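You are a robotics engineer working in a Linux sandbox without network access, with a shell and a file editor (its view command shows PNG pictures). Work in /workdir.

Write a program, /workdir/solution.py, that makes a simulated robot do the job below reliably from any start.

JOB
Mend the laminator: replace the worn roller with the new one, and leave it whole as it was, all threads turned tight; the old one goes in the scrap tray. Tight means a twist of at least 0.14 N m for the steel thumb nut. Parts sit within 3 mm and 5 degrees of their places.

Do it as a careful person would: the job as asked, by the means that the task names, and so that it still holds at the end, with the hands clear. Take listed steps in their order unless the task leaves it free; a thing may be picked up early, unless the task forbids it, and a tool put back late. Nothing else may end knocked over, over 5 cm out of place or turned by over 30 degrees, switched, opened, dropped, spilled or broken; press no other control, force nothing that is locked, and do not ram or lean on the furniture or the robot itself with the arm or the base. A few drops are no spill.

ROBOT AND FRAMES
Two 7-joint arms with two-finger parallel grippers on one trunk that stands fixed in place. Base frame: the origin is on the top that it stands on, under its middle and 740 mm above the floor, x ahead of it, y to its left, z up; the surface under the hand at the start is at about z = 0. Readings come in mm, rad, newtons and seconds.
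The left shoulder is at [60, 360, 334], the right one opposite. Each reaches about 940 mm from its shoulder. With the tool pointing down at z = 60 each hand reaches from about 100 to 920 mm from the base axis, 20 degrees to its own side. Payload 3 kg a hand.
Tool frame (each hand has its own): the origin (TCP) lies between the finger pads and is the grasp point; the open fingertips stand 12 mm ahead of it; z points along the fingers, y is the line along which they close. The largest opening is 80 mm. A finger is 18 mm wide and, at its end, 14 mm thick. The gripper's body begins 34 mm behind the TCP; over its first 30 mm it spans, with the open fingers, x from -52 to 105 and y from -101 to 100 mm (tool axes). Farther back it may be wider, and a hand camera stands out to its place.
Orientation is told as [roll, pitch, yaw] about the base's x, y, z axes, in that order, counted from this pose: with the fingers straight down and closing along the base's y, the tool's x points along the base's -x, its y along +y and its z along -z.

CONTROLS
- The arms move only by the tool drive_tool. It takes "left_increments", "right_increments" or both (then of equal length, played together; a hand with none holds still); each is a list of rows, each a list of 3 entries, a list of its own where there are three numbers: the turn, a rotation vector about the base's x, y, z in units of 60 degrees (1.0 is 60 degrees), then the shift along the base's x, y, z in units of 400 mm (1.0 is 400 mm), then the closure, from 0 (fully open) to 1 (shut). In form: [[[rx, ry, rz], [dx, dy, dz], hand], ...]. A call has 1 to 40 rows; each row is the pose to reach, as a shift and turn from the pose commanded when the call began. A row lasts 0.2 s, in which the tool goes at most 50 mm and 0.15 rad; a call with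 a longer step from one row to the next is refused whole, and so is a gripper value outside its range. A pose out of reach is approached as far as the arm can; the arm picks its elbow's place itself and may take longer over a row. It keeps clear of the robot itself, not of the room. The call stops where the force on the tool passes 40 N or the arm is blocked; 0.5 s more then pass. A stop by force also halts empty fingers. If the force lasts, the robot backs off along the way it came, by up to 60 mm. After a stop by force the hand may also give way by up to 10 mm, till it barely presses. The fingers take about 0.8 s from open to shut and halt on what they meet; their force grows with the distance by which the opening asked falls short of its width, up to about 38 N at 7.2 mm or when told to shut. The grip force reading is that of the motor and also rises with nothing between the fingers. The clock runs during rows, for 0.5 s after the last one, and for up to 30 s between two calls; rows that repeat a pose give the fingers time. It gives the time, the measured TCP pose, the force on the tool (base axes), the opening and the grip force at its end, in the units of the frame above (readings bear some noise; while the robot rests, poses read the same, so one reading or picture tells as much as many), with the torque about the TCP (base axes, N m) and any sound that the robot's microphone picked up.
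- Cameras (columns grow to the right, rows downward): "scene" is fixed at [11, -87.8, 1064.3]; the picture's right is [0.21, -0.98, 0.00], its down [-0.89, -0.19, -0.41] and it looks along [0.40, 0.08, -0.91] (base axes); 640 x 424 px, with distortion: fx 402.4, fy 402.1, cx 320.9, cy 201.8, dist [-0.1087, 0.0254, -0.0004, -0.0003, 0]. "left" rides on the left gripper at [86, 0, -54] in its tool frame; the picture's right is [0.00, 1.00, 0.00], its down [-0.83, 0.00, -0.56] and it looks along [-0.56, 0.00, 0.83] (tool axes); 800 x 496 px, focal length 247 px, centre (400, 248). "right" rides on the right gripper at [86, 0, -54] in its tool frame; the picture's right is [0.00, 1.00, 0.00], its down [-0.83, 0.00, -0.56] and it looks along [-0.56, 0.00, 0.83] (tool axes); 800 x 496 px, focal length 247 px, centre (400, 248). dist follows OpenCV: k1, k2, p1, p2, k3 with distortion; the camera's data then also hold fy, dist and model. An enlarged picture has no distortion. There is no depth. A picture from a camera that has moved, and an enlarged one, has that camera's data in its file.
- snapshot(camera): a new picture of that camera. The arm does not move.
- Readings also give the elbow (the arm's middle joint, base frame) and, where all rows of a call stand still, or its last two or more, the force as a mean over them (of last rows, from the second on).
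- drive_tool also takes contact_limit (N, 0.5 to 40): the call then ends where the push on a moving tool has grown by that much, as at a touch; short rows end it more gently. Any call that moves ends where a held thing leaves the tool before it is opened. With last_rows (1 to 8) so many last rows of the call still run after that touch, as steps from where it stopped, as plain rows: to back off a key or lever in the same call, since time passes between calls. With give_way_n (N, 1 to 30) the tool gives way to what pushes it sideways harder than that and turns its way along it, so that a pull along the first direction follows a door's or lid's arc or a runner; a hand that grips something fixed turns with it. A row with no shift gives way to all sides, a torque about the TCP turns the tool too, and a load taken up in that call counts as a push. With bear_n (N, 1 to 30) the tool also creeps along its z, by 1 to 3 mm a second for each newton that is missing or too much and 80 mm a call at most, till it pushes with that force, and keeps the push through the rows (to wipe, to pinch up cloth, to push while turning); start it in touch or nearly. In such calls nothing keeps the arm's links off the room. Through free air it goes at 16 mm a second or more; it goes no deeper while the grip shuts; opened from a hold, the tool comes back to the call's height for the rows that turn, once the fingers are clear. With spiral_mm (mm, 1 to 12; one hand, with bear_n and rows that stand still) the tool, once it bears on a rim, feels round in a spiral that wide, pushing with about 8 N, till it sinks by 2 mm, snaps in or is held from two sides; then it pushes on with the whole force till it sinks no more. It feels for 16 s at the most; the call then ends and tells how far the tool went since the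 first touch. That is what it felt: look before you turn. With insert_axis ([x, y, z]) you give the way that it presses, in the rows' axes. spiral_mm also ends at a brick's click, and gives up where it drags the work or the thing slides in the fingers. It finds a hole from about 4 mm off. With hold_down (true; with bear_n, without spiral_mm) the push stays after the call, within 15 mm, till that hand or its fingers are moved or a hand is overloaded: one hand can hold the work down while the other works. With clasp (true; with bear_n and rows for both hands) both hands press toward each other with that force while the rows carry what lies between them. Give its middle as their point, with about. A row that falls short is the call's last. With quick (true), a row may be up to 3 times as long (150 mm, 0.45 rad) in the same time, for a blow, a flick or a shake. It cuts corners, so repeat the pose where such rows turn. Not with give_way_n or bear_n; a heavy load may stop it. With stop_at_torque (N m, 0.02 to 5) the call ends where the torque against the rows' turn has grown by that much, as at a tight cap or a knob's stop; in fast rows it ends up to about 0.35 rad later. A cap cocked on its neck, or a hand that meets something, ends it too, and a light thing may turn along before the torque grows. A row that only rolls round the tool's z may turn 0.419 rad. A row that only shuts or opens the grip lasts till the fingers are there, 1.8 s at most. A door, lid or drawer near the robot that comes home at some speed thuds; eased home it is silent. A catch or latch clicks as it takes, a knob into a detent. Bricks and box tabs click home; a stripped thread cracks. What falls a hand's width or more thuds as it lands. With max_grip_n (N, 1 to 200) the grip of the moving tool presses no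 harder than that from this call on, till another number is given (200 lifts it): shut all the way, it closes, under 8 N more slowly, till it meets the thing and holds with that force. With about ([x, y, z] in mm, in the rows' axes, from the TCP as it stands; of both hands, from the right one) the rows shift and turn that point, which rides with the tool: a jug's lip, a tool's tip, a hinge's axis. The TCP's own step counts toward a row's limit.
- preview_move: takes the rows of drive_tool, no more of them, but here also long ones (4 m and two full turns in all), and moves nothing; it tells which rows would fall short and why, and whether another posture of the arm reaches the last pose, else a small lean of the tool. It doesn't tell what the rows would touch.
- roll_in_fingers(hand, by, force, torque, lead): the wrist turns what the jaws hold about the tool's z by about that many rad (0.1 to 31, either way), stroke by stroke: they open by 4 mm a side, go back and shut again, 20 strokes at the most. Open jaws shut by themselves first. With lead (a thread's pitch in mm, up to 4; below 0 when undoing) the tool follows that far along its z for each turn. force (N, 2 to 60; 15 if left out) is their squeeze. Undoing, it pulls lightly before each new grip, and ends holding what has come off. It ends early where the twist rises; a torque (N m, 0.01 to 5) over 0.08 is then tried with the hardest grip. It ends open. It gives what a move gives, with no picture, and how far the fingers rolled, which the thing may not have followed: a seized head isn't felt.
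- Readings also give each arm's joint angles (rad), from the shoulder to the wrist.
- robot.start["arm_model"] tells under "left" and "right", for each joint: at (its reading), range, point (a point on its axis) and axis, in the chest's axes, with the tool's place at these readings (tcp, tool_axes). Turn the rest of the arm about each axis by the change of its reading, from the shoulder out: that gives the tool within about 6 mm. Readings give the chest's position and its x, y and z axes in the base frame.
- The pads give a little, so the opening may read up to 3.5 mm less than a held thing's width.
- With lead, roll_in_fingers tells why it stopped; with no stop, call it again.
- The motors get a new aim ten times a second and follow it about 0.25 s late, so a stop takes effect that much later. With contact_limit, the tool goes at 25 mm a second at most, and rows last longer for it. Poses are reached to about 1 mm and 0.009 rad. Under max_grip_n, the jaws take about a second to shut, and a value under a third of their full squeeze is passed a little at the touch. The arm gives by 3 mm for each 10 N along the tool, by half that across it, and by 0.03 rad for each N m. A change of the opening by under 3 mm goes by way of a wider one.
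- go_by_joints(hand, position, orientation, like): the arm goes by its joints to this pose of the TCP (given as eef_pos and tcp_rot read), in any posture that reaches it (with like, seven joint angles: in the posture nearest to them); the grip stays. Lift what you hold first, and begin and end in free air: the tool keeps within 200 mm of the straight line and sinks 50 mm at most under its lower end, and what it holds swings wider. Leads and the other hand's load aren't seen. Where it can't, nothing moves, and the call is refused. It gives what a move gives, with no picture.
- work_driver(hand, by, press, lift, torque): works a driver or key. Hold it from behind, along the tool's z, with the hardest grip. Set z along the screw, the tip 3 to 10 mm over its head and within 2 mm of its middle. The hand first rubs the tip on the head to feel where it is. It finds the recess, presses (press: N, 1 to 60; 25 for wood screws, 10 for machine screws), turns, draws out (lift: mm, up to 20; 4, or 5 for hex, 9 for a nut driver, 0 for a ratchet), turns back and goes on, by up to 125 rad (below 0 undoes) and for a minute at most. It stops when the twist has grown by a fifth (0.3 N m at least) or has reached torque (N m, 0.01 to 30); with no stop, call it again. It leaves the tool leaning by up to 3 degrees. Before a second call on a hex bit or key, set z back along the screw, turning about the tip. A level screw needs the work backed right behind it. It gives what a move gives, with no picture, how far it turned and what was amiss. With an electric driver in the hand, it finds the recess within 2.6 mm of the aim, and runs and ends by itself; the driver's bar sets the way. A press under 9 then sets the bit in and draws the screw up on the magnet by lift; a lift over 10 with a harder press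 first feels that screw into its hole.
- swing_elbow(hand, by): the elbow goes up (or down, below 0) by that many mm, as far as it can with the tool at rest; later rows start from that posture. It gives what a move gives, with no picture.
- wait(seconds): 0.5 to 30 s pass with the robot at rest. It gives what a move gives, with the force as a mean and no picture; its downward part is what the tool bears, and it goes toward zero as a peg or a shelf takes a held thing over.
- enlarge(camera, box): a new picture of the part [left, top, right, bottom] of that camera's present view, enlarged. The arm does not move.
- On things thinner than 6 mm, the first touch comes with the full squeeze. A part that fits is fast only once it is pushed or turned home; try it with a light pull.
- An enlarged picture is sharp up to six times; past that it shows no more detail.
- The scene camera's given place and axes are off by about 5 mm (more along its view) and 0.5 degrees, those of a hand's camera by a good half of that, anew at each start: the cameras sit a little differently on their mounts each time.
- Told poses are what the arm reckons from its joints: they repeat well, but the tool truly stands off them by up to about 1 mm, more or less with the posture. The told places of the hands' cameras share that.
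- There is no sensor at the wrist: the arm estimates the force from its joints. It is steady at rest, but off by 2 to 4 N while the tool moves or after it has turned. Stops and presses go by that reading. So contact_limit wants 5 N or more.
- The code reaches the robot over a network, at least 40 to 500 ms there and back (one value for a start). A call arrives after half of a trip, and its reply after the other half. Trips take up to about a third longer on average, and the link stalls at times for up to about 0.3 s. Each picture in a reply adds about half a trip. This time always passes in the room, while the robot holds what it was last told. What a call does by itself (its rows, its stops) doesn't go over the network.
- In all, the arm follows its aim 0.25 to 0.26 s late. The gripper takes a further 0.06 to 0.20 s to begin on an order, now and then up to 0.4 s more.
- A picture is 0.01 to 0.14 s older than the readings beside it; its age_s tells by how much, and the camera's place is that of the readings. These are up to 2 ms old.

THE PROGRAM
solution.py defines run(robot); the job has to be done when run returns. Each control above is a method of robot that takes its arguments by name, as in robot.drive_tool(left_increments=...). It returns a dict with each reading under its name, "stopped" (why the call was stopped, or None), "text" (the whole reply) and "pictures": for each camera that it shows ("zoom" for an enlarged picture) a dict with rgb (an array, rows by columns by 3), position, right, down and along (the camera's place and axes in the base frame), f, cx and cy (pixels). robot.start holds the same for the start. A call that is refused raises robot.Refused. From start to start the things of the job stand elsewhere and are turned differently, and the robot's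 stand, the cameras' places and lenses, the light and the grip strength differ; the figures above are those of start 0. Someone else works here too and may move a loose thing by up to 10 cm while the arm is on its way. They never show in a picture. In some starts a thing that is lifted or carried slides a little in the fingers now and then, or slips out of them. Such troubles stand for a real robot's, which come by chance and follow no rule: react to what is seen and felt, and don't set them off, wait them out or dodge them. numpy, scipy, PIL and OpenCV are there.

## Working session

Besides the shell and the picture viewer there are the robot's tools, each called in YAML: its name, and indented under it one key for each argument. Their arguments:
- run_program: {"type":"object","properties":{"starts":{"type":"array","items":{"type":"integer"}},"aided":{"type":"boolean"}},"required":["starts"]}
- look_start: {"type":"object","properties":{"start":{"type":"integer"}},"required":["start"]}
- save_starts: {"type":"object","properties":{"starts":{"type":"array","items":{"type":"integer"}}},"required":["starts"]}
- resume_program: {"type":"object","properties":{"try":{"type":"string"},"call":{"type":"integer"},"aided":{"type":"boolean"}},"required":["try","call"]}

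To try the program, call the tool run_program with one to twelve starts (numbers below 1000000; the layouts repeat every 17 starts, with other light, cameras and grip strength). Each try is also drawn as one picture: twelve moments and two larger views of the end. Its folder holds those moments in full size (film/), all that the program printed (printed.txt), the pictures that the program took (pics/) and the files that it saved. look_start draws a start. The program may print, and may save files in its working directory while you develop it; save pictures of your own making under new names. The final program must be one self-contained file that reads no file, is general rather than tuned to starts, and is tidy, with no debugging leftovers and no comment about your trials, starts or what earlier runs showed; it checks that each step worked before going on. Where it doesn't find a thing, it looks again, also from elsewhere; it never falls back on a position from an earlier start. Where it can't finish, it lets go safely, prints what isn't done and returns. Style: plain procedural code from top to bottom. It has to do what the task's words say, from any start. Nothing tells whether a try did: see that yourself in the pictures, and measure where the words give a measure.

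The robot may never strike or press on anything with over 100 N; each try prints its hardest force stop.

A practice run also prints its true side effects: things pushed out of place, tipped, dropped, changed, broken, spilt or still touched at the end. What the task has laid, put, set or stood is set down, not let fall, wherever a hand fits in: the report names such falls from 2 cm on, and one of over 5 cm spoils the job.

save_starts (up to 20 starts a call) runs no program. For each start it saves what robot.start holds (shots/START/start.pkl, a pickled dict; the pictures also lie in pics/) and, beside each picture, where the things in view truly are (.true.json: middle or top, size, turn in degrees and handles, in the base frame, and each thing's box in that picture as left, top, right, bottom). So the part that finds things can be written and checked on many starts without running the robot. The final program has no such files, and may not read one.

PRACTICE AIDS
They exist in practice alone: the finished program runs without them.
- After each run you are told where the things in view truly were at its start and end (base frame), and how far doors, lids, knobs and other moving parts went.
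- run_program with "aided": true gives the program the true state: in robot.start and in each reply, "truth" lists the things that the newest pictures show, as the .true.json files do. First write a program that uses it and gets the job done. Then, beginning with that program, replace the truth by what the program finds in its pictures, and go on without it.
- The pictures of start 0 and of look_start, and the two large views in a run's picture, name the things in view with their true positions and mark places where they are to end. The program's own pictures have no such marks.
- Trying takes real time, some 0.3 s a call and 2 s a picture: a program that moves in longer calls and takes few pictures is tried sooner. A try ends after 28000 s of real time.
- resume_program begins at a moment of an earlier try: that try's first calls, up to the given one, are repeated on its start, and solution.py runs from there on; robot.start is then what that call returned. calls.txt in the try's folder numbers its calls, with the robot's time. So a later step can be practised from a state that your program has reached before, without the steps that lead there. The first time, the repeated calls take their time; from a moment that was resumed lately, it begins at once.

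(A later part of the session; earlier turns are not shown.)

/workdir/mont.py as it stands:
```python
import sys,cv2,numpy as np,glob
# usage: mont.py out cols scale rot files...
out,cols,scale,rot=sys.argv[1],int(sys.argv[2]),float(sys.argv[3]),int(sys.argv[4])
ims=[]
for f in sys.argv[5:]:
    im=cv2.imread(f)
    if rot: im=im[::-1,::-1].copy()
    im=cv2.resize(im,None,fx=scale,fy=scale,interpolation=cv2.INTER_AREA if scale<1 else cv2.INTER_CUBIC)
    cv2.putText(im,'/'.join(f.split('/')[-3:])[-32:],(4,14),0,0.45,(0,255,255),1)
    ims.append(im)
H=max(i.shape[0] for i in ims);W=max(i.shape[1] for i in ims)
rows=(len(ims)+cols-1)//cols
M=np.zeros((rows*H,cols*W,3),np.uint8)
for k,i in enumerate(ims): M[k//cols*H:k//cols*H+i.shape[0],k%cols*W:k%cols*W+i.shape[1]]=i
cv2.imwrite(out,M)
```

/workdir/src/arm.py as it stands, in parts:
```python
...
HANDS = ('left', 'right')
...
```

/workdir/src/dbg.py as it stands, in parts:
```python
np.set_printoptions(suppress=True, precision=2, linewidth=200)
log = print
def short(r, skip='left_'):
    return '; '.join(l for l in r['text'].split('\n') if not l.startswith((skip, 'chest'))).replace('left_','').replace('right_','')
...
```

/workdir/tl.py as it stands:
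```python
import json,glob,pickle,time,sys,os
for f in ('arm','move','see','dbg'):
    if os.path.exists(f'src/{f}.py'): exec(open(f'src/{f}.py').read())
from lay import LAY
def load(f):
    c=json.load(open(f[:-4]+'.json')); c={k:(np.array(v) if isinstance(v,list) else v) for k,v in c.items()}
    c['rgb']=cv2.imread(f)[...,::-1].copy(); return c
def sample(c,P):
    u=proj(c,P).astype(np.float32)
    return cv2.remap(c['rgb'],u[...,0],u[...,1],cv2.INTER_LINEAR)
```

run_program:
  starts: [17,18,19,20,21,22,23,24,25]
  aided: true

```text
start 17: the program ran to its end; ended at 107 s after 80 calls; force stops 0; side effects: np roller is still touched; picture: runs/022_start17/film.png
truly, at the start (base frame, mm): roller middle [291.0, -353.0, 19.0], turned -47.0 degrees; pressure bar middle [319.0, -80.0, 101.0], turned -90.0 degrees; steel thumb nut middle [319.0, 18.0, 117.0], turned -90.0 degrees; steel thumb nut middle [319.0, -178.0, 117.0], turned -90.0 degrees; worn roller middle [319.0, -80.0, 75.0], turned -90.0 degrees; scrap top [226.0, 176.0, 4.0], turned -113.0 degrees; leaflet middle [637.0, -111.0, 133.0], turned -98.0 degrees
truly, at the end (base frame, mm): roller middle [319.0, -80.0, 167.0], turned -90.0 degrees; pressure bar middle [319.0, -80.0, 101.0], turned -90.0 degrees; steel thumb nut middle [319.0, 18.0, 117.0], turned -90.0 degrees; steel thumb nut middle [319.0, -178.0, 117.0], turned -90.0 degrees; worn roller middle [319.0, -80.0, 75.0], turned -90.0 degrees; scrap top [226.0, 176.0, 4.0], turned -113.0 degrees; scrap tray middle [226.0, 176.0, 18.0], turned -113.0 degrees; leaflet middle [637.0, -111.0, 133.0], turned -98.0 degrees
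.02  2.75  0.01  0.71 -1.93] dq 0.02 None 60.4
hop right [319.09 -79.42 217.43] [ 0.72 -0.32  0.11  2.75  0.05  0.71 -0.78] dq 0.02 None 62.8
hop right [319.12 -79.64 216.71] [ 0.63 -0.32  0.2   2.75  0.1   0.71  0.36] dq 0.02 None 65.2
hop right [319. -80. 215.] [ 0.54 -0.33  0.3   2.74  0.14  0.71  1.5 ] dq 0.04 None 67.5
hop right [354.9  -87.97 187.93] [ 0.86 -0.2  -0.16  2.74  0.32  0.55  1.48] dq 0.04 None 70.5
hop right [ 401.01 -135.79  145.92] [ 1.22 -0.08 -0.65  2.75  0.49  0.39  1.47] dq 0.02 None 72.2
hop right [ 453.43 -220.19  127.81] [ 1.57  0.05 -1.15  2.75  0.65  0.23  1.46] dq 0.06 None 73.8
hop right [ 450.03 -288.91  120.8 ] [ 1.26  0.06 -0.87  2.76  1.33  0.07  1.49] dq 0.04 None 75.7
hop right [ 389.25 -350.54  103.33] [ 0.94  0.07 -0.6   2.78  2.01 -0.08  1.53] dq 0.03 None 77.5
hop right [ 291. -353.   89.] [ 0.63  0.09 -0.32  2.79  2.69 -0.23  1.57] dq 0.05 None 79.2
glide right None -> [ 291.  -353.2   88.9] F [-0.6  -0.65 -6.13] w 55.9 [ 0.57  0.09 -0.26  2.79  2.69 -0.24  1.57] {} None [] 80.8
glide right [ 291. -353.   22.] -> [ 291.  -353.3   22. ] F [ 1.4 -1.6  1.4] w 55.9 [ 0.75  0.36 -0.38  2.76  2.67  0.01  1.69] {'contact_limit': 12} None [] 84.2
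   T roller [291.0, -353.0, 19.0] -47.0 0 [0.0, 38.0]
   T worn roller [319.0, -80.0, 75.0] -90.0 0 [56.0, 94.0]
glide right None -> [ 291.3 -353.    22.1] F [ 1.06 -1.35  1.72] w 33.2 [ 0.75  0.36 -0.38  2.75  2.67  0.01  1.69] {} None [] 86.0
glide right [ 291. -353.   89.] -> [ 290.8 -353.1   89. ] F [ 0.6 -0.7 -3.4] w 33.2 [ 0.68  0.08 -0.34  2.8   2.65 -0.23  1.65] {} None [] 87.4
   T roller [290.0, -353.0, 87.0] -48.0 0 [67.0, 106.0]
   T worn roller [319.0, -80.0, 75.0] -90.0 0 [56.0, 94.0]
hop right [ 358.76 -387.21   89.59] [ 0.48  0.06 -0.28  2.81  2.14 -0.05  0.36] dq 0.02 None 91.0
hop right [ 402.6  -399.24   93.63] [ 0.29  0.04 -0.22  2.82  1.64  0.12 -0.93] dq 0.06 None 94.2
hop right [ 413.25 -402.84   95.69] [ 0.09  0.01 -0.15  2.83  1.14  0.3  -2.21] dq 0.16 None 97.1
hop right [ 390.02 -414.1    93.88] [-0.1  -0.01 -0.09  2.83  0.64  0.48 -3.5 ] dq 0.27 None 99.7
hop right [ 431.27 -290.39  153.32] [ 0.11 -0.14  0.06  2.77  0.26  0.55 -2.41] dq 0.02 None 102.0
hop right [ 422.14 -165.82  220.19] [ 0.33 -0.27  0.2   2.71 -0.13  0.62 -1.33] dq 0.00 None 104.3
hop right [319. -80. 170.] [ 0.79 -0.15  0.06  2.7  -0.13  0.7  -0.62] dq 0.01 None 106.2
   T roller [319.0, -80.0, 167.0] -90.0 0 [148.0, 186.0]
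   T worn roller [319.0, -80.0, 75.0] -90.0 0 [56.0, 94.0]

start 18: the program crashed; ended at 83 s after 58 calls; force stops 0; side effects: none; picture: runs/022_start18/film.png
truly, at the start (base frame, mm): roller middle [152.0, 13.0, 19.0], turned 87.0 degrees; pressure bar middle [319.0, 70.0, 101.0], turned -90.0 degrees; steel thumb nut middle [319.0, 168.0, 117.0], turned -90.0 degrees; steel thumb nut middle [319.0, -28.0, 117.0], turned -90.0 degrees; worn roller middle [319.0, 70.0, 75.0], turned -90.0 degrees; scrap top [233.0, 291.0, 4.0], turned -119.0 degrees; leaflet middle [608.0, 91.0, 133.0], turned -107.0 degrees
truly, at the end (base frame, mm): roller middle [152.0, 13.0, 19.0], turned 87.0 degrees; pressure bar middle [319.0, 70.0, 101.0], turned -90.0 degrees; steel thumb nut middle [319.0, 168.0, 117.0], turned -90.0 degrees; steel thumb nut middle [319.0, -28.0, 117.0], turned -90.0 degrees; worn roller middle [319.0, 70.0, 75.0], turned -90.0 degrees; scrap top [233.0, 291.0, 4.0], turned -119.0 degrees; leaflet middle [608.0, 91.0, 133.0], turned -107.0 degrees; scrap tray middle [233.0, 291.0, 18.0], turned -119.0 degrees
0.08  0.71 -0.79] dq 0.00 None 23.2
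hop left [319.  70. 215.] [ 0.7  -0.29  0.15  2.72  0.07  0.71 -1.56] dq 0.02 None 25.3
hop left [319.07  69.94 215.18] [ 0.79 -0.29  0.06  2.72  0.02  0.71 -2.32] dq 0.00 None 29.2
hop left [319.  70. 215.] [ 0.85 -0.29 -0.01  2.72 -0.01  0.71 -3.08] dq 0.01 None 31.4
hop left [318.64  70.2  215.89] [ 0.77 -0.3   0.08  2.73  0.03  0.71 -1.93] dq 0.03 None 35.9
hop left [318.88  69.95 216.66] [ 0.68 -0.3   0.17  2.73  0.08  0.71 -0.79] dq 0.02 None 38.4
hop left [319.    69.88 216.37] [ 0.58 -0.3   0.27  2.72  0.12  0.71  0.36] dq 0.01 None 41.0
hop left [319.  70. 215.] [ 0.49 -0.31  0.37  2.72  0.17  0.72  1.5 ] dq 0.02 None 43.6
hop left [387.97 121.95 301.82] [ 0.34 -0.3   0.26  2.43  0.13  1.18  1.02] dq 0.00 None 47.3
hop left [422.08 217.15 406.95] [ 0.19 -0.29  0.13  2.15  0.09  1.65  0.55] dq 0.00 None 49.1
hop left [400. 330. 520.] [ 0.05 -0.29  0.01  1.86  0.04  2.12  0.07] dq 0.00 None 50.7
hop right [ 433.19 -149.32  420.59] [ 0.26 -0.23  0.22  2.05  0.06  1.6   0.02] dq 0.01 None 52.8
hop right [364.14  21.69 330.43] [ 0.35 -0.18  0.53  2.25  0.09  1.09 -0.06] dq 0.02 None 54.5
hop right [319.  70. 215.] [ 0.46  0.04  0.57  2.36 -0.03  0.75  0.26] dq 0.05 None 56.0
hop right [319.22  70.33 214.59] [ 0.5   0.04  0.53  2.36 -0.03  0.75 -0.52] dq 0.11 None 60.0
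hop right [319.  70. 215.] [ 0.59  0.03  0.44  2.36 -0.02  0.75 -1.31] dq 0.21 None 62.2
hop right [319.3   69.98 214.75] [ 0.55  0.04  0.48  2.36 -0.03  0.75 -2.09] dq 0.20 None 66.9
hop right [319.  70. 215.] [ 0.73  0.03  0.3   2.36 -0.01  0.75 -2.89] dq 0.10 None 69.0
hop right [318.89  77.57 267.51] [ 0.31 -0.1   0.71  2.36  0.15  0.78 -1.83] dq 0.05 None 73.4
hop right [316.31  80.59 290.76] [-0.   -0.23  1.02  2.35  0.31  0.82 -0.76] dq 0.01 None 75.8
hop right [315.22  80.3  273.59] [-0.32 -0.35  1.32  2.34  0.47  0.86  0.3 ] dq 0.05 None 78.4
hop right [319.  70. 215.] [-0.63 -0.48  1.63  2.33  0.64  0.89  1.36] dq 0.00 None 80.8
Traceback (most recent call last):
  File "solution.py", line 365, in run
    R = goals[travel(robot, h, goals)][1]
              ~~~~~~^^^^^^^^^^^^^^^^^
  File "solution.py", line 283, in travel
    raise Trouble('the %s arm found no clear way' % hand)
<run_path>.Trouble: the right arm found no clear way

start 19: the program ran to its end; ended at 93 s after 75 calls; force stops 0; side effects: np roller is still touched; picture: runs/022_start19/film.png
truly, at the start (base frame, mm): pressure bar middle [319.0, -30.0, 101.0], turned -90.0 degrees; steel thumb nut middle [319.0, 68.0, 117.0], turned -90.0 degrees; steel thumb nut middle [319.0, -128.0, 117.0], turned -90.0 degrees; worn roller middle [319.0, -30.0, 75.0], turned -90.0 degrees; scrap top [249.0, 176.0, 4.0], turned 16.0 degrees; leaflet middle [549.0, 42.0, 133.0], turned -90.0 degrees
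truly, at the end (base frame, mm): roller middle [319.0, -30.0, 167.0], turned 90.0 degrees; pressure bar middle [319.0, -30.0, 101.0], turned -90.0 degrees; steel thumb nut middle [319.0, 68.0, 117.0], turned -90.0 degrees; steel thumb nut middle [319.0, -128.0, 117.0], turned -90.0 degrees; worn roller middle [319.0, -30.0, 75.0], turned -90.0 degrees; scrap top [249.0, 176.0, 4.0], turned 16.0 degrees; leaflet middle [549.0, 42.0, 133.0], turned -90.0 degrees; scrap tray middle [249.0, 176.0, 18.0], turned 16.0 degrees
0.71 -0.7 ] dq 0.02 None 46.4
hop right [319. -30. 215.] [ 0.79 -0.2   0.12  2.63  0.04  0.71 -1.48] dq 0.04 None 48.3
hop right [318.92 -29.89 214.83] [ 0.86 -0.2   0.05  2.63  0.01  0.71 -2.25] dq 0.04 None 51.3
hop right [319. -30. 215.] [ 0.89 -0.2   0.01  2.63  0.    0.71 -3.02] dq 0.02 None 53.3
hop right [318.77 -29.59 218.19] [ 0.75 -0.21  0.16  2.63  0.05  0.71 -1.88] dq 0.03 None 56.8
hop right [318.99 -29.12 219.74] [ 0.6  -0.22  0.32  2.63  0.11  0.72 -0.74] dq 0.05 None 59.2
hop right [319.09 -29.25 218.73] [ 0.44 -0.23  0.47  2.63  0.16  0.72  0.39] dq 0.01 None 61.7
hop right [319. -30. 215.] [ 0.29 -0.24  0.63  2.63  0.22  0.72  1.53] dq 0.01 None 64.1
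hop right [231.12  49.08 174.17] [0.28 0.   0.88 2.51 0.08 0.73 0.71] dq 0.06 None 67.4
hop right [115.87 117.75 172.  ] [ 0.26  0.25  1.14  2.39 -0.06  0.75 -0.11] dq 0.02 None 69.3
hop right [178.22 124.08 173.82] [ 0.08  0.59  1.31  2.23 -0.71  1.05 -0.58] dq 0.02 None 71.1
hop right [192.57  17.84 112.1 ] [-0.23  0.71  1.4   2.52 -0.98  1.02  0.02] dq 0.04 None 72.8
hop right [162. -67.  89.] [-0.54  0.84  1.49  2.8  -1.25  0.98  0.61] dq 0.02 None 74.5
glide right None -> [162.3 -66.7  88.7] F [-5.09  0.42  3.83] w 56.1 [-0.54  0.86  1.49  2.8  -1.26  1.    0.61] {} None [] 76.2
glide right [162. -67.  22.] -> [161.8 -67.4  21.6] F [ 1.1 -1.  -0.7] w 56.1 [-0.3   0.9   1.16  2.73 -1.49  0.9   0.74] {'contact_limit': 12} None [] 79.6
   T roller [162.0, -67.0, 19.0] 85.0 0 [0.0, 38.0]
   T worn roller [319.0, -30.0, 75.0] -90.0 0 [56.0, 94.0]
glide right None -> [161.8 -67.5  21.7] F [ 1.29 -1.39  0.58] w 33.3 [-0.3   0.89  1.16  2.73 -1.49  0.9   0.73] {} None [] 81.5
glide right [162. -67.  89.] -> [162.3 -67.5  89.9] F [-0.7 -0.9 -4.1] w 33.3 [-0.55  0.84  1.49  2.8  -1.24  0.98  0.6 ] {} None [] 82.7
   T roller [162.0, -67.0, 87.0] 85.0 0 [68.0, 106.0]
   T worn roller [319.0, -30.0, 75.0] -90.0 0 [56.0, 94.0]
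hop right [231.13 118.29 163.24] [-0.2   0.74  1.35  2.33 -0.72  0.78  0.58] dq 0.04 None 84.9
hop right [180.26 120.41 119.32] [ 0.11  0.55  1.11  2.39 -0.68  0.6   1.02] dq 0.01 None 86.5
hop right [151.84 127.5  116.1 ] [ 0.42  0.37  0.88  2.45 -0.65  0.42  1.46] dq 0.04 None 87.9
hop right [246.55 126.95 175.72] [ 0.69  0.14  0.51  2.42 -0.39  0.47  0.25] dq 0.02 None 90.4
hop right [319. -30. 170.] [ 0.63 -0.05  0.3   2.58 -0.11  0.72 -0.56] dq 0.17 None 92.4
   T roller [319.0, -30.0, 167.0] 90.0 0 [148.0, 186.0]
   T worn roller [319.0, -30.0, 75.0] -90.0 0 [56.0, 94.0]

start 20: the program ran to its end; ended at 116 s after 81 calls; force stops 0; side effects: np roller is still touched; picture: runs/022_start20/film.png
truly, at the start (base frame, mm): roller middle [305.0, -397.0, 19.0], turned 162.0 degrees; pressure bar middle [319.0, -130.0, 101.0], turned -90.0 degrees; steel thumb nut middle [319.0, -32.0, 117.0], turned -90.0 degrees; steel thumb nut middle [319.0, -228.0, 117.0], turned -90.0 degrees; worn roller middle [319.0, -130.0, 75.0], turned -90.0 degrees; scrap top [198.0, 149.0, 4.0], turned -56.0 degrees; leaflet middle [607.0, -126.0, 133.0], turned -108.0 degrees
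truly, at the end (base frame, mm): roller middle [319.0, -129.0, 167.0], turned -90.0 degrees; pressure bar middle [319.0, -130.0, 101.0], turned -90.0 degrees; steel thumb nut middle [319.0, -32.0, 117.0], turned -90.0 degrees; steel thumb nut middle [319.0, -228.0, 117.0], turned -90.0 degrees; worn roller middle [319.0, -130.0, 75.0], turned -90.0 degrees; scrap top [198.0, 149.0, 4.0], turned -56.0 degrees; leaflet middle [607.0, -126.0, 133.0], turned -108.0 degrees; scrap tray middle [198.0, 149.0, 18.0], turned -56.0 degrees
 0.01 None 75.9
hop right [ 457.29 -361.32  271.69] [-0.63 -0.5   0.64  2.67  0.39  0.86 -0.87] dq 0.02 None 77.9
hop right [ 457.31 -452.9   253.77] [-1.17 -0.54  0.94  2.62  0.58  0.91 -0.13] dq 0.05 None 79.9
hop right [ 489.78 -474.18  207.18] [-1.45 -0.48  1.25  2.66  1.21  0.62 -0.24] dq 0.05 None 81.8
hop right [ 453.43 -523.17  158.84] [-1.73 -0.42  1.56  2.7   1.84  0.34 -0.35] dq 0.01 None 83.7
hop right [ 352.38 -530.46  106.8 ] [-2.01 -0.36  1.87  2.74  2.47  0.06 -0.46] dq 0.08 None 85.4
hop right [ 370.51 -462.13  135.01] [-1.48  0.    1.39  2.66  2.54 -0.23 -1.42] dq 0.07 None 87.9
hop right [ 305. -397.   89.] [-0.94  0.37  0.91  2.59  2.62 -0.52 -2.39] dq 0.04 None 90.1
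glide right None -> [ 305.  -397.3   89.1] F [0.42 0.9  0.19] w 55.9 [-0.97  0.38  0.95  2.6   2.58 -0.52 -2.35] {} None [] 91.7
glide right [ 305. -397.   22.] -> [ 304.8 -396.7   21.8] F [-0.5 -0.5  1.5] w 55.9 [-0.65  0.52  0.66  2.6   2.31 -0.37 -2.06] {'contact_limit': 12} None [] 95.2
   T roller [305.0, -397.0, 19.0] 162.0 0 [0.0, 38.0]
   T worn roller [319.0, -130.0, 75.0] -90.0 0 [56.0, 94.0]
glide right None -> [ 304.7 -396.8   22. ] F [-0.25 -0.63  1.32] w 33.2 [-0.65  0.52  0.66  2.6   2.31 -0.37 -2.06] {} None [] 97.5
glide right [ 305. -397.   89.] -> [ 304.6 -397.    88.3] F [-0.5 -0.6 -1.8] w 33.2 [-1.    0.4   0.98  2.6   2.54 -0.53 -2.31] {} None [] 98.8
   T roller [305.0, -397.0, 85.0] 162.0 0 [66.0, 104.0]
   T worn roller [319.0, -130.0, 75.0] -90.0 0 [56.0, 94.0]
hop right [ 414.2  -472.09   77.76] [-0.91  0.32  0.82  2.6   1.9  -0.24 -2.56] dq 0.03 None 101.7
REFUSED right [-0.93  0.33  0.84  2.6   1.89 -0.26 -2.56] [-0.82  0.25  0.66  2.59  1.25  0.04 -2.81]
hop right [ 461.91 -482.87   87.51] [-0.88  0.29  0.75  2.6   1.57 -0.11 -2.68] dq 0.04 None 103.4
hop right [ 494.55 -478.57   98.64] [-0.82  0.25  0.66  2.59  1.25  0.04 -2.81] dq 0.02 None 104.8
hop right [ 505.42 -460.67  113.1 ] [-0.73  0.17  0.49  2.59  0.6   0.33 -3.06] dq 0.04 None 106.7
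hop right [ 457.61 -482.04  119.84] [-0.64  0.09  0.33  2.58 -0.05  0.61 -3.31] dq 0.09 None 108.6
hop right [ 408.18 -418.85  215.26] [-0.14 -0.39 -0.01  2.8  -0.09  0.77 -2.05] dq 0.02 None 111.3
hop right [ 396.99 -263.58  192.57] [ 0.33 -0.32 -0.02  2.81 -0.13  0.73 -1.36] dq 0.00 None 113.2
hop right [ 319. -130.  170.] [ 0.79 -0.26 -0.04  2.82 -0.18  0.68 -0.67] dq 0.03 None 115.1
   T roller [319.0, -129.0, 167.0] -90.0 0 [147.0, 186.0]
   T worn roller [319.0, -130.0, 75.0] -90.0 0 [56.0, 94.0]

start 21: the program ran to its end; ended at 96 s after 82 calls; force stops 0; side effects: np roller is still touched; picture: runs/022_start21/film.png
truly, at the start (base frame, mm): roller middle [113.0, -184.0, 19.0], turned -59.0 degrees; pressure bar middle [269.0, -180.0, 101.0], turned -90.0 degrees; steel thumb nut middle [269.0, -82.0, 117.0], turned -90.0 degrees; steel thumb nut middle [269.0, -278.0, 117.0], turned -90.0 degrees; worn roller middle [269.0, -180.0, 75.0], turned -90.0 degrees; scrap top [159.0, 122.0, 4.0], turned -91.0 degrees; leaflet middle [479.0, -152.0, 133.0], turned -76.0 degrees
truly, at the end (base frame, mm): roller middle [269.0, -181.0, 167.0], turned 89.0 degrees; pressure bar middle [269.0, -180.0, 101.0], turned -90.0 degrees; steel thumb nut middle [269.0, -82.0, 117.0], turned -90.0 degrees; steel thumb nut middle [269.0, -278.0, 117.0], turned -90.0 degrees; worn roller middle [269.0, -180.0, 75.0], turned -90.0 degrees; scrap top [159.0, 122.0, 4.0], turned -91.0 degrees; leaflet middle [479.0, -152.0, 133.0], turned -76.0 degrees; scrap tray middle [159.0, 122.0, 18.0], turned -91.0 degrees
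81 -0.18  0.72 -3.08] dq 0.00 None 62.1
hop right [ 332.06 -101.61  221.27] [ 1.36 -0.46 -0.67  2.79 -0.45  0.69 -1.83] dq 0.03 None 65.2
hop right [320.65 -76.11 204.86] [ 1.73 -0.53 -1.02  2.78 -0.71  0.66 -0.57] dq 0.05 None 67.6
hop right [293.81 -53.14 164.09] [ 2.09 -0.59 -1.37  2.76 -0.97  0.63  0.69] dq 0.05 None 70.0
hop right [274.86  -2.52 177.09] [ 2.1  -0.33 -1.28  2.76 -1.46  0.28  0.57] dq 0.07 None 71.5
hop right [188.19 -13.27 145.56] [ 2.1  -0.08 -1.19  2.75 -1.94 -0.08  0.46] dq 0.04 None 73.0
hop right [ 120.76 -122.38  105.47] [ 2.1   0.18 -1.09  2.74 -2.42 -0.43  0.34] dq 0.01 None 74.4
hop right [ 111.65 -155.8    93.42] [ 2.32  0.24 -1.2   2.78 -2.53 -0.41  1.05] dq 0.02 None 76.1
hop right [ 113. -184.   89.] [ 2.54  0.3  -1.31  2.82 -2.63 -0.38  1.77] dq 0.05 None 77.8
glide right None -> [ 113.  -184.    89.3] F [ 1.58 -2.79  0.82] w 55.9 [ 2.56  0.31 -1.35  2.83 -2.6  -0.38  1.72] {} None [] 78.9
glide right [ 113. -184.   22.] -> [ 112.9 -184.3   21.7] F [-1.6 -0.3  0.7] w 55.9 [ 1.76  0.36 -0.64  2.85 -2.24 -0.13  1.27] {'contact_limit': 12} None [] 82.1
   T roller [113.0, -184.0, 19.0] -59.0 0 [0.0, 38.0]
   T worn roller [269.0, -180.0, 75.0] -90.0 0 [56.0, 94.0]
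glide right None -> [ 113.3 -184.2   21.8] F [-1.19  0.01  2.62] w 33.3 [ 1.77  0.36 -0.65  2.85 -2.24 -0.13  1.27] {} None [] 84.1
glide right [ 113. -184.   89.] -> [ 112.8 -184.3   89.1] F [ 0.2  0.1 -2.7] w 33.3 [ 2.59  0.34 -1.39  2.84 -2.54 -0.39  1.66] {} None [] 85.2
   T roller [112.0, -184.0, 86.0] -59.0 0 [67.0, 105.0]
   T worn roller [269.0, -180.0, 75.0] -90.0 0 [56.0, 94.0]
REFUSED right [ 2.59  0.34 -1.39  2.84 -2.54 -0.39  1.66] [ 2.39 -0.19 -1.48  2.72 -2.65 -0.36  0.83]
hop right [ 112.96 -132.69  114.72] [ 2.49  0.07 -1.43  2.78 -2.6  -0.37  1.24] dq 0.02 None 87.0
hop right [133.37 -87.96 150.03] [ 2.39 -0.19 -1.48  2.72 -2.65 -0.36  0.83] dq 0.11 None 88.4
hop right [170.36 -94.12 165.58] [ 1.93 -0.16 -1.1   2.7  -2.69 -0.39  0.4 ] dq 0.12 None 90.0
hop right [ 203.84 -109.25  173.94] [ 1.47 -0.14 -0.71  2.68 -2.73 -0.42 -0.02] dq 0.08 None 91.5
hop right [ 231.72 -130.53  176.  ] [ 1.01 -0.12 -0.33  2.66 -2.76 -0.46 -0.44] dq 0.02 None 93.0
hop right [ 253.27 -155.03  173.8 ] [ 0.56 -0.09  0.05  2.64 -2.8  -0.49 -0.87] dq 0.02 None 94.5
hop right [ 269. -180.  170.] [ 0.1  -0.07  0.43  2.62 -2.84 -0.53 -1.29] dq 0.03 None 95.9
   T roller [269.0, -181.0, 167.0] 89.0 0 [147.0, 186.0]
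   T worn roller [269.0, -180.0, 75.0] -90.0 0 [56.0, 94.0]

start 22: the program crashed; ended at 79 s after 72 calls; force stops 0; side effects: none; picture: runs/022_start22/film.png
truly, at the start (base frame, mm): roller middle [324.0, -496.0, 19.0], turned 79.0 degrees; pressure bar middle [319.0, -130.0, 101.0], turned -90.0 degrees; steel thumb nut middle [319.0, -32.0, 117.0], turned -90.0 degrees; steel thumb nut middle [319.0, -228.0, 117.0], turned -90.0 degrees; worn roller middle [319.0, -130.0, 75.0], turned -90.0 degrees; scrap top [228.0, 185.0, 4.0], turned -123.0 degrees; leaflet middle [557.0, -131.0, 133.0], turned -94.0 degrees
truly, at the end (base frame, mm): roller middle [402.0, -686.0, 19.0], turned -14.0 degrees; pressure bar middle [319.0, -130.0, 101.0], turned -90.0 degrees; steel thumb nut middle [319.0, -32.0, 117.0], turned -90.0 degrees; steel thumb nut middle [319.0, -228.0, 117.0], turned -90.0 degrees; worn roller middle [319.0, -130.0, 75.0], turned -90.0 degrees; scrap top [228.0, 185.0, 4.0], turned -123.0 degrees
448.64 -297.04  246.85] [ 0.86 -0.47 -0.71  2.69 -0.46  0.83 -3.11] dq 0.01 None 56.5
hop right [ 447.17 -538.49  234.42] [ 0.74 -0.54 -1.15  2.57 -0.76  0.93 -3.14] dq 0.01 None 58.0
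hop right [ 355.04 -544.56  105.16] [ 0.77 -0.29 -1.53  2.85 -1.17  0.4  -3.07] dq 0.01 None 59.5
hop right [ 410.3  -569.18  151.21] [ 0.43 -0.09 -1.17  2.73 -1.64  0.1  -2.91] dq 0.06 None 61.0
hop right [ 399.23 -534.59  128.05] [ 0.08  0.11 -0.81  2.61 -2.11 -0.19 -2.75] dq 0.09 None 62.4
hop right [ 324. -496.   89.] [-0.26  0.31 -0.44  2.5  -2.58 -0.49 -2.59] dq 0.01 None 63.8
glide right None -> [ 324.3 -496.4   89. ] F [-2.92 -1.42 -2.75] w 56.1 [-0.26  0.32 -0.44  2.5  -2.58 -0.49 -2.58] {} None [] 65.1
glide right [ 324. -496.   22.] -> [ 323.9 -495.5   21.7] F [2.3 0.3 2.3] w 56.1 [-0.5   0.48 -0.24  2.49 -2.39 -0.34 -2.82] {'contact_limit': 12} None [] 68.3
   T roller [324.0, -496.0, 19.0] 79.0 0 [0.0, 38.0]
   T worn roller [319.0, -130.0, 75.0] -90.0 0 [56.0, 94.0]
glide right None -> [ 324.  -495.4   21.8] F [1.29 0.74 3.2 ] w 33.2 [-0.52  0.49 -0.23  2.49 -2.39 -0.34 -2.83] {} None [] 70.2
glide right [ 324. -496.   89.] -> [ 322.9 -496.1   89.1] F [ 1.5 -0.3 -3.9] w 33.2 [-0.27  0.31 -0.43  2.5  -2.58 -0.49 -2.58] {} None [] 71.4
   T roller [323.0, -497.0, 86.0] 79.0 0 [67.0, 106.0]
   T worn roller [319.0, -130.0, 75.0] -90.0 0 [56.0, 94.0]
hop right [ 410.56 -524.28   92.99] [-0.38  0.26 -0.36  2.55 -1.98 -0.28 -2.79] dq 0.05 None 73.4
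hop right [ 436.77 -597.06  103.46] [-0.48  0.22 -0.28  2.6  -1.37 -0.07 -3.01] dq 0.02 None 75.0
hop right [ 397.92 -655.9   103.09] [-0.59  0.17 -0.2   2.64 -0.76  0.13 -3.23] dq 0.02 None 76.6
hop right [ 437.21 -580.06  157.73] [-0.38 -0.04 -0.16  2.7  -0.44  0.33 -2.27] dq 0.11 stopped (right hand): the held thing left the tool; the commanded pose is now the measured one 78.8
Traceback (most recent call last):
  File "solution.py", line 373, in run
    travel(robot, h, goals); tr(robot, ('roller',), h)
    ~~~~~~^^^^^^^^^^^^^^^^^
  File "solution.py", line 279, in travel
    raise Trouble('the %s arm was stopped on its way: %s' % (hand, reply['stopped']))
<run_path>.Trouble: the right arm was stopped on its way: stopped (right hand): the held thing left the tool; the commanded pose is now the measured one

start 23: the program ran to its end; ended at 84 s after 73 calls; force stops 0; side effects: np roller is still touched; picture: runs/022_start23/film.png
truly, at the start (base frame, mm): roller middle [449.0, -271.0, 19.0], turned -38.0 degrees; pressure bar middle [319.0, 20.0, 101.0], turned -90.0 degrees; steel thumb nut middle [319.0, 118.0, 117.0], turned -90.0 degrees; steel thumb nut middle [319.0, -78.0, 117.0], turned -90.0 degrees; worn roller middle [319.0, 20.0, 75.0], turned -90.0 degrees; scrap top [314.0, 338.0, 4.0], turned -81.0 degrees; leaflet middle [583.0, 58.0, 133.0], turned -107.0 degrees; scrap tray middle [314.0, 338.0, 18.0], turned -81.0 degrees
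truly, at the end (base frame, mm): roller middle [319.0, 21.0, 166.0], turned 90.0 degrees; pressure bar middle [319.0, 20.0, 101.0], turned -90.0 degrees; steel thumb nut middle [319.0, 118.0, 117.0], turned -90.0 degrees; steel thumb nut middle [319.0, -78.0, 117.0], turned -90.0 degrees; worn roller middle [319.0, 20.0, 75.0], turned -90.0 degrees; scrap top [314.0, 338.0, 4.0], turned -81.0 degrees; leaflet middle [583.0, 58.0, 133.0], turned -107.0 degrees; scrap tray middle [314.0, 338.0, 18.0], turned -81.0 degrees
right [ 440.18 -201.11  408.13] [ 0.34 -0.22  0.04  2.07  0.03  1.65  0.12] dq 0.03 None 41.9
hop right [409.54 -74.1  303.19] [ 0.5  -0.15  0.18  2.29  0.04  1.19  0.14] dq 0.06 None 43.3
hop right [319.  20. 215.] [ 0.66 -0.09  0.32  2.5   0.04  0.72  0.16] dq 0.07 None 44.8
hop right [318.68  20.02 214.77] [ 0.59 -0.09  0.38  2.5   0.05  0.72 -0.64] dq 0.03 None 47.7
hop right [319.  20. 215.] [ 0.6  -0.09  0.37  2.5   0.05  0.72 -1.42] dq 0.05 None 49.5
hop right [318.82  20.42 215.6 ] [ 0.75 -0.09  0.23  2.5   0.03  0.72 -2.19] dq 0.06 None 52.4
hop right [319.  20. 215.] [ 0.84 -0.08  0.14  2.5   0.02  0.72 -2.97] dq 0.11 None 54.2
hop right [318.77  23.4  226.18] [ 0.49 -0.12  0.49  2.5   0.1   0.73 -1.85] dq 0.04 None 57.5
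hop right [318.96  24.2  230.74] [ 0.25 -0.15  0.73  2.5   0.17  0.74 -0.72] dq 0.03 None 59.8
hop right [319.12  23.17 227.3 ] [ 0.01 -0.19  0.97  2.5   0.24  0.74  0.41] dq 0.01 None 62.2
hop right [319.  20. 215.] [-0.22 -0.22  1.21  2.49  0.31  0.75  1.53] dq 0.00 None 64.5
hop right [ 422.45 -145.57  269.32] [-0.41 -0.4   0.92  2.48  0.35  1.05  1.16] dq 0.03 None 66.8
hop right [ 474.58 -227.96  250.24] [-0.41 -0.32  0.7   2.58  0.42  0.8   1.24] dq 0.02 None 68.0
hop right [ 449. -271.   89.] [-0.12  0.14  0.32  2.66  0.15  0.44  0.72] dq 0.02 None 69.6
glide right None -> [ 449.1 -271.3   88.7] F [ 0.64 -2.08 -0.25] w 56.0 [-0.14  0.14  0.33  2.66  0.14  0.44  0.73] {} None [] 71.0
glide right [ 449. -271.   22.] -> [ 448.4 -270.9   22.4] F [0.1 1.5 0.6] w 56.0 [-0.08  0.37  0.26  2.62  0.04  0.26  0.78] {'contact_limit': 12} None [] 74.3
   T roller [449.0, -271.0, 19.0] -38.0 0 [0.0, 38.0]
   T worn roller [319.0, 20.0, 75.0] -90.0 0 [56.0, 94.0]
glide right None -> [ 448.4 -270.9   22.6] F [-0.33  1.65  0.83] w 33.1 [-0.08  0.36  0.26  2.62  0.04  0.26  0.78] {} None [] 76.3
glide right [ 449. -271.   89.] -> [ 449.5 -271.1   89.1] F [ 0.2  0.9 -2.6] w 33.1 [-0.13  0.14  0.33  2.66  0.14  0.44  0.73] {} None [] 77.5
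   T roller [450.0, -272.0, 85.0] -38.0 0 [66.0, 104.0]
   T worn roller [319.0, 20.0, 75.0] -90.0 0 [56.0, 94.0]
hop right [ 447.97 -260.83  175.49] [ 0.28 -0.11 -0.02  2.64 -0.07  0.73  0.37] dq 0.02 None 79.5
hop right [ 426.15 -254.95  256.39] [ 0.7  -0.36 -0.37  2.61 -0.29  1.01  0.01] dq 0.04 None 80.9
hop right [319.  20. 170.] [ 1.23  0.06 -0.24  2.44 -0.09  0.76 -0.51] dq 0.21 None 83.3
   T roller [319.0, 21.0, 166.0] 90.0 0 [147.0, 185.0]
   T worn roller [319.0, 20.0, 75.0] -90.0 0 [56.0, 94.0]

start 24: the program ran to its end; ended at 92 s after 70 calls; force stops 0; side effects: np roller is still touched; picture: runs/022_start24/film.png
truly, at the start (base frame, mm): roller middle [434.0, -286.0, 19.0], turned 51.0 degrees; pressure bar middle [319.0, -30.0, 101.0], turned -90.0 degrees; steel thumb nut middle [319.0, 68.0, 117.0], turned -90.0 degrees; steel thumb nut middle [319.0, -128.0, 117.0], turned -90.0 degrees; worn roller middle [319.0, -30.0, 75.0], turned -90.0 degrees; scrap top [261.0, 275.0, 4.0], turned -78.0 degrees; leaflet middle [526.0, 80.0, 133.0], turned -100.0 degrees
truly, at the end (base frame, mm): roller middle [319.0, -30.0, 167.0], turned 90.0 degrees; pressure bar middle [319.0, -30.0, 101.0], turned -90.0 degrees; steel thumb nut middle [319.0, 68.0, 117.0], turned -90.0 degrees; steel thumb nut middle [319.0, -128.0, 117.0], turned -90.0 degrees; worn roller middle [319.0, -30.0, 75.0], turned -90.0 degrees; scrap top [261.0, 275.0, 4.0], turned -78.0 degrees; leaflet middle [526.0, 80.0, 133.0], turned -100.0 degrees; scrap tray middle [261.0, 275.0, 18.0], turned -78.0 degrees
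8
hop left [428.15 118.34 356.87] [-0.38 -0.29  0.87  2.16  0.23  1.45  0.73] dq 0.04 None 42.3
hop left [400. 330. 520.] [-0.41 -0.31  0.39  1.86  0.09  2.13 -0.04] dq 0.01 None 44.3
hop right [ 432.43 -215.18  405.73] [ 0.26 -0.26  0.09  2.12  0.05  1.65  0.07] dq 0.01 None 46.2
hop right [ 400.63 -105.14  301.18] [ 0.48 -0.23  0.15  2.37  0.06  1.18  0.07] dq 0.02 None 47.8
hop right [319. -30. 215.] [ 0.69 -0.2   0.22  2.63  0.07  0.71  0.07] dq 0.03 None 49.5
hop right [319.15 -30.06 215.02] [ 0.73 -0.2   0.18  2.63  0.05  0.71 -0.7 ] dq 0.02 None 53.0
hop right [319. -30. 215.] [ 0.79 -0.2   0.12  2.63  0.04  0.71 -1.48] dq 0.03 None 55.0
hop right [318.51 -29.95 214.65] [ 0.86 -0.2   0.05  2.63  0.01  0.71 -2.25] dq 0.04 None 58.4
hop right [319. -30. 215.] [ 0.89 -0.2   0.01  2.63  0.    0.71 -3.02] dq 0.01 None 60.5
hop right [319.03 -28.83 219.07] [ 0.75 -0.21  0.16  2.63  0.06  0.71 -1.89] dq 0.03 None 64.4
hop right [319.19 -28.64 220.31] [ 0.6  -0.22  0.32  2.63  0.11  0.71 -0.75] dq 0.04 None 66.8
hop right [319.2  -29.02 219.  ] [ 0.44 -0.23  0.47  2.63  0.16  0.72  0.39] dq 0.01 None 69.3
hop right [319. -30. 215.] [ 0.29 -0.24  0.63  2.63  0.21  0.72  1.53] dq 0.00 None 71.8
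hop right [ 407.28 -144.4   157.81] [ 0.28 -0.07  0.28  2.67  0.01  0.59  0.51] dq 0.09 None 75.7
hop right [ 434. -286.   89.] [ 0.26  0.1  -0.06  2.71 -0.19  0.45 -0.51] dq 0.03 None 78.0
glide right None -> [ 434.3 -286.2   88.6] F [-0.8  -0.34 -0.88] w 55.9 [ 0.23  0.1  -0.03  2.71 -0.2   0.45 -0.5 ] {} None [] 79.6
glide right [ 434. -286.   22.] -> [ 433.3 -285.7   22.6] F [-0.1  0.  -0.6] w 55.9 [ 0.25  0.33 -0.07  2.67 -0.27  0.26 -0.44] {'contact_limit': 12} None [] 83.0
   T roller [434.0, -286.0, 19.0] 51.0 0 [0.0, 38.0]
   T worn roller [319.0, -30.0, 75.0] -90.0 0 [56.0, 94.0]
glide right None -> [ 433.2 -285.7   22.4] F [-0.3   0.64 -0.58] w 33.3 [ 0.25  0.33 -0.07  2.67 -0.27  0.26 -0.44] {} None [] 85.1
glide right [ 434. -286.   89.] -> [ 433.7 -286.3   89.3] F [-1.6 -0.1 -4.2] w 33.3 [ 0.23  0.1  -0.02  2.71 -0.21  0.46 -0.49] {} None [] 86.5
   T roller [434.0, -286.0, 86.0] 51.0 1 [66.0, 105.0]
   T worn roller [319.0, -30.0, 75.0] -90.0 0 [56.0, 94.0]
hop right [ 386.55 -193.49  239.85] [ 0.41 -0.38  0.13  2.72 -0.18  0.88 -1.36] dq 0.03 None 89.3
hop right [319. -30. 170.] [ 0.63 -0.05  0.3   2.58 -0.11  0.72 -0.56] dq 0.07 None 91.3
   T roller [319.0, -30.0, 167.0] 90.0 0 [148.0, 186.0]
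   T worn roller [319.0, -30.0, 75.0] -90.0 0 [56.0, 94.0]

start 25: the program ran to its end; ended at 108 s after 75 calls; force stops 0; side effects: np roller is still touched; picture: runs/022_start25/film.png
truly, at the start (base frame, mm): roller middle [422.0, -224.0, 19.0], turned -130.0 degrees; pressure bar middle [319.0, 70.0, 101.0], turned -90.0 degrees; steel thumb nut middle [319.0, 168.0, 117.0], turned -90.0 degrees; steel thumb nut middle [319.0, -28.0, 117.0], turned -90.0 degrees; worn roller middle [319.0, 70.0, 75.0], turned -90.0 degrees; scrap top [261.0, 347.0, 4.0], turned -93.0 degrees; leaflet middle [524.0, 177.0, 133.0], turned -98.0 degrees; scrap tray middle [261.0, 347.0, 18.0], turned -93.0 degrees
truly, at the end (base frame, mm): roller middle [318.0, 70.0, 166.0], turned -90.0 degrees; pressure bar middle [319.0, 70.0, 101.0], turned -90.0 degrees; steel thumb nut middle [319.0, 168.0, 117.0], turned -90.0 degrees; steel thumb nut middle [319.0, -28.0, 117.0], turned -90.0 degrees; worn roller middle [319.0, 70.0, 75.0], turned -90.0 degrees; scrap top [261.0, 347.0, 4.0], turned -93.0 degrees; leaflet middle [524.0, 177.0, 133.0], turned -98.0 degrees; scrap tray middle [261.0, 347.0, 18.0], turned -93.0 degrees
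t [471.55 -74.03 294.73] [ 0.95 -0.06 -0.36  2.23  0.07  1.04  0.09] dq 0.17 None 54.5
hop right [319.  70. 215.] [ 1.26  0.03 -0.23  2.36  0.01  0.75  0.24] dq 0.29 None 56.4
hop right [318.81  69.82 214.58] [ 0.78  0.03  0.25  2.36 -0.02  0.75 -0.53] dq 0.16 None 60.5
hop right [319.  70. 215.] [ 0.59  0.03  0.44  2.36 -0.02  0.75 -1.31] dq 0.32 None 62.5
hop right [318.96  70.07 215.19] [ 0.83  0.03  0.2   2.36 -0.01  0.75 -2.11] dq 0.06 None 66.7
hop right [319.  70. 215.] [ 0.73  0.03  0.29  2.36 -0.01  0.75 -2.89] dq 0.13 None 68.8
hop right [318.55  79.15 265.88] [ 0.49 -0.08  0.54  2.36  0.13  0.77 -1.82] dq 0.07 None 73.3
hop right [316.59  82.39 290.7 ] [ 0.11 -0.19  0.91  2.35  0.27  0.8  -0.74] dq 0.03 None 75.8
hop right [316.07  81.44 274.64] [-0.26 -0.3   1.28  2.34  0.41  0.83  0.34] dq 0.04 None 78.3
hop right [319.  70. 215.] [-0.64 -0.41  1.65  2.33  0.55  0.85  1.42] dq 0.01 None 80.8
hop right [426.55 -23.73 276.11] [-0.44 -0.34  1.16  2.41  0.45  0.79  0.6 ] dq 0.02 None 84.8
hop right [ 495.4  -148.22  287.45] [-0.23 -0.27  0.67  2.48  0.33  0.72 -0.21] dq 0.02 None 87.1
hop right [ 519.45 -281.81  253.12] [-0.03 -0.2   0.18  2.55  0.22  0.65 -1.02] dq 0.01 None 89.2
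hop right [ 422. -224.   89.] [ 0.35  0.11  0.02  2.68 -0.15  0.47 -0.37] dq 0.04 None 91.2
glide right None -> [ 422.1 -223.8   88.5] F [ 2.99 -3.21  2.27] w 56.0 [ 0.3   0.12  0.06  2.68 -0.17  0.47 -0.36] {} None [] 93.2
glide right [ 422. -224.   22.] -> [ 422.2 -224.4   22.6] F [ 0.3 -1.6  0.8] w 56.0 [ 0.36  0.34 -0.02  2.64 -0.23  0.29 -0.3 ] {'contact_limit': 12} None [] 96.7
   T roller [422.0, -224.0, 19.0] -130.0 0 [0.0, 38.0]
   T worn roller [319.0, 70.0, 75.0] -90.0 0 [56.0, 94.0]
glide right None -> [ 422.1 -224.    22.7] F [ 1.07 -1.08  0.6 ] w 33.3 [ 0.36  0.34 -0.01  2.64 -0.22  0.3  -0.31] {} None [] 99.3
glide right [ 422. -224.   89.] -> [ 421.6 -224.5   89. ] F [-1.5 -1.5 -5.9] w 33.3 [ 0.33  0.11  0.03  2.68 -0.16  0.47 -0.37] {} None [] 100.7
   T roller [422.0, -224.0, 85.0] -130.0 0 [66.0, 105.0]
   T worn roller [319.0, 70.0, 75.0] -90.0 0 [56.0, 94.0]
hop right [ 410.41 -207.37  256.38] [ 0.47 -0.33 -0.02  2.61 -0.12  1.    0.01] dq 0.01 None 103.3
hop right [394.36 -66.18 222.02] [ 0.75 -0.08 -0.    2.45 -0.11  0.9  -0.22] dq 0.11 None 105.6
hop right [319.  70. 170.] [ 1.04  0.17  0.01  2.29 -0.1   0.81 -0.45] dq 0.02 None 107.2
   T roller [318.0, 70.0, 166.0] -90.0 4 [142.0, 190.0]
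   T worn roller [319.0, 70.0, 75.0] -90.0 0 [56.0, 94.0]
```

```bash
cd /workdir && python3 - <<'EOF'
s=open('src/dbg.py').read()
s=s.replace("log = print\n","def log(*a):\n    with open('log.txt', 'a') as f: print(*a, file=f)\n")
open('src/dbg.py','w').write(s)
EOF
cat >> tl.py <<'EOF'
def survey_pics(d):
    return [load(sorted(glob.glob(f'{d}/pics/*_{h}.png'))[1]) for h in HANDS]
def start_of(d): return int(d.split('start')[-1])
EOF
cat > t3.py <<'EOF'
exec(open('tl.py').read())
X,Y=np.meshgrid(np.arange(860,-140,-4.),np.arange(800,-1000,-4.),indexing='ij')
rows=[]
for d in ['runs/022_start%d'%s for s in (18,20,21,23,25)]:
    row=[]
    for c in survey_pics(d):
        o=sample(c,np.stack([X,Y,0*X],-1))
        l=np.log(cv2.GaussianBlur(o.astype(np.float32),(0,0),1)+8)
        row+= [o[...,::-1], cv2.applyColorMap(np.clip((l[...,2]-l[...,0])*250+100,0,255).astype(np.uint8),cv2.COLORMAP_JET)]
    rows.append(np.hstack(row))
cv2.imwrite('v/a.png',np.vstack(rows))
EOF
python3 t3.py
```

```text
(no output)
```

View /workdir/v/a.png

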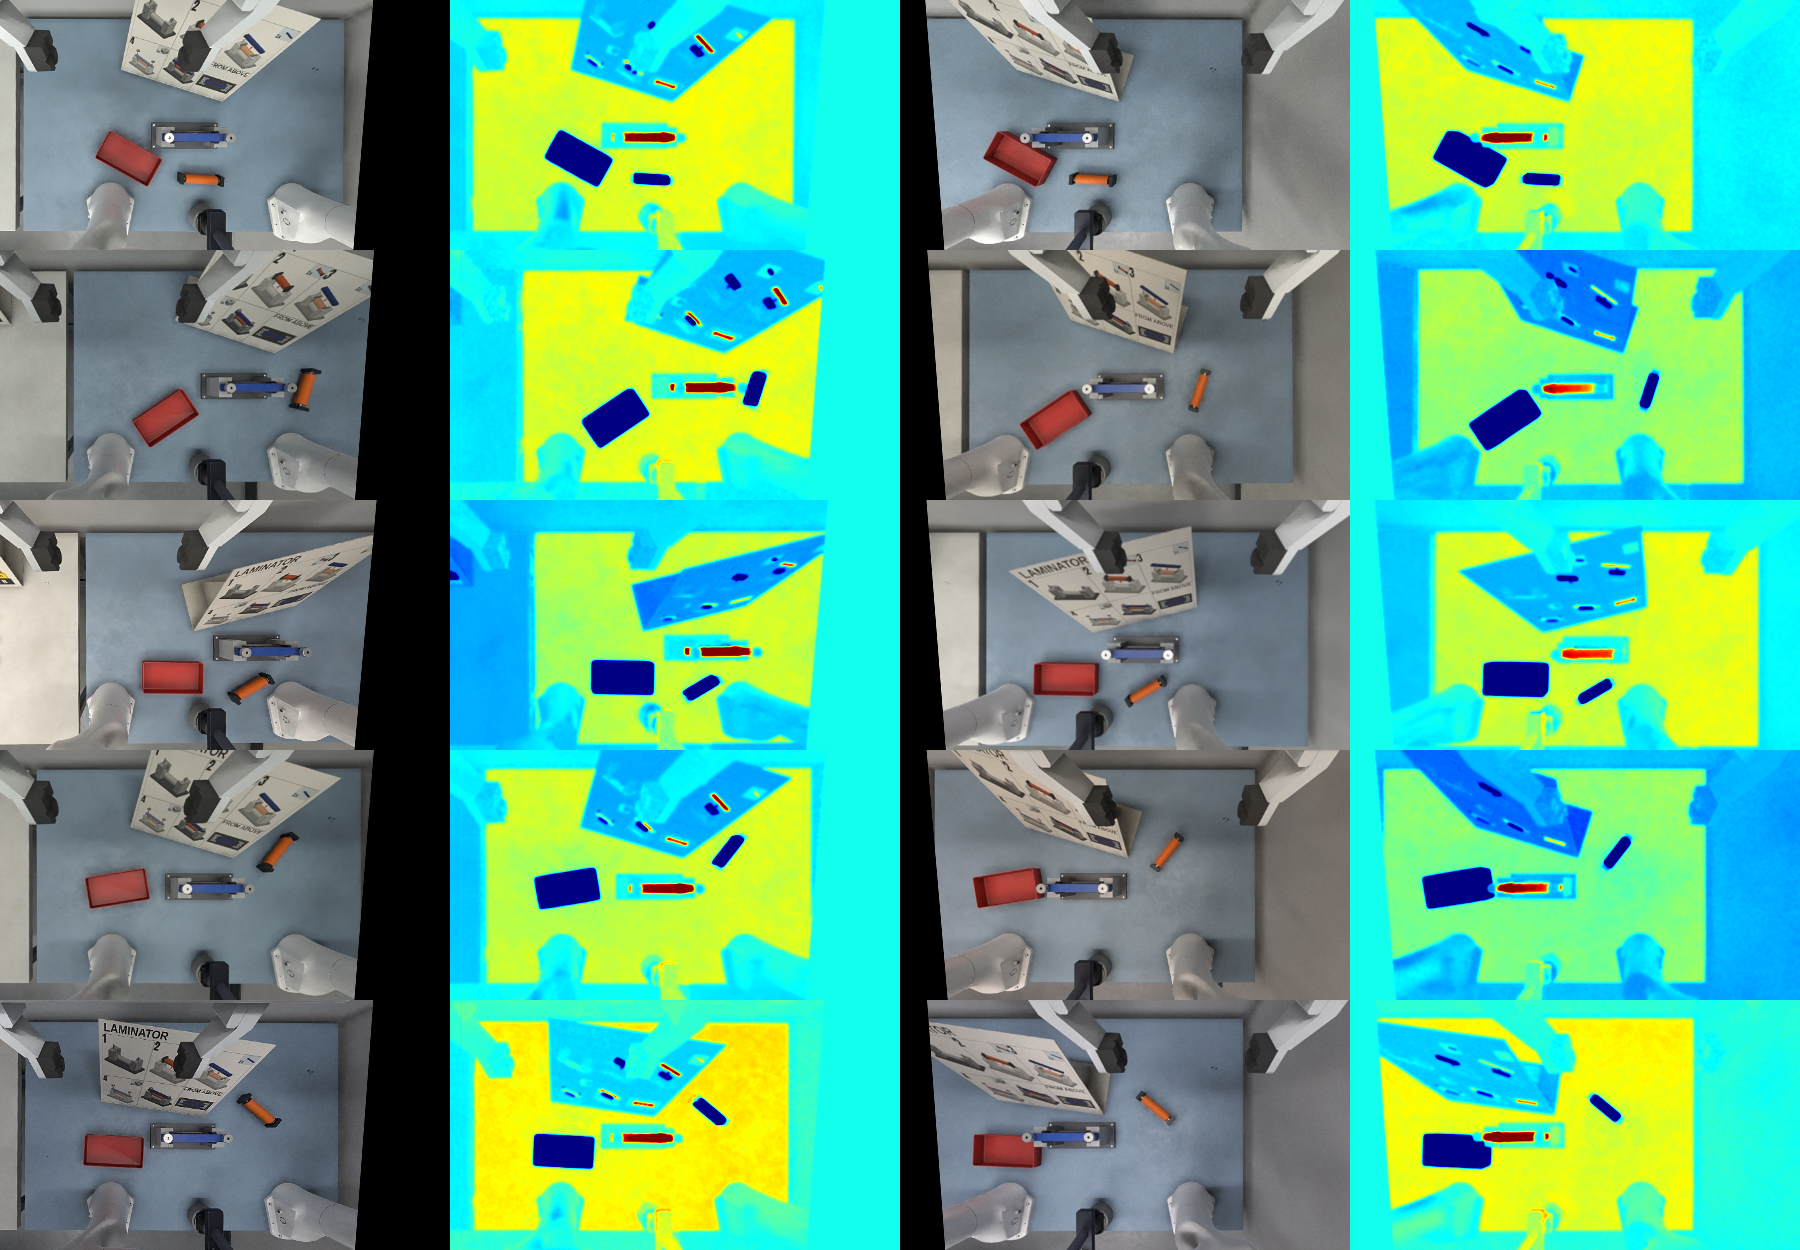

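```bash
cd /workdir && python3 mont.py v/a.png 3 0.66 0 runs/020_start0/pics/{315_left,323_left,324_zoom}.png runs/009_start0/pics/{089_left,093_left}.png runs/010_start0/pics/{108_right,127_right,129_right}.png $(ls runs/022_start19/pics/*_right.png | tail -5 | head -1)
```

```text
(no output)
```

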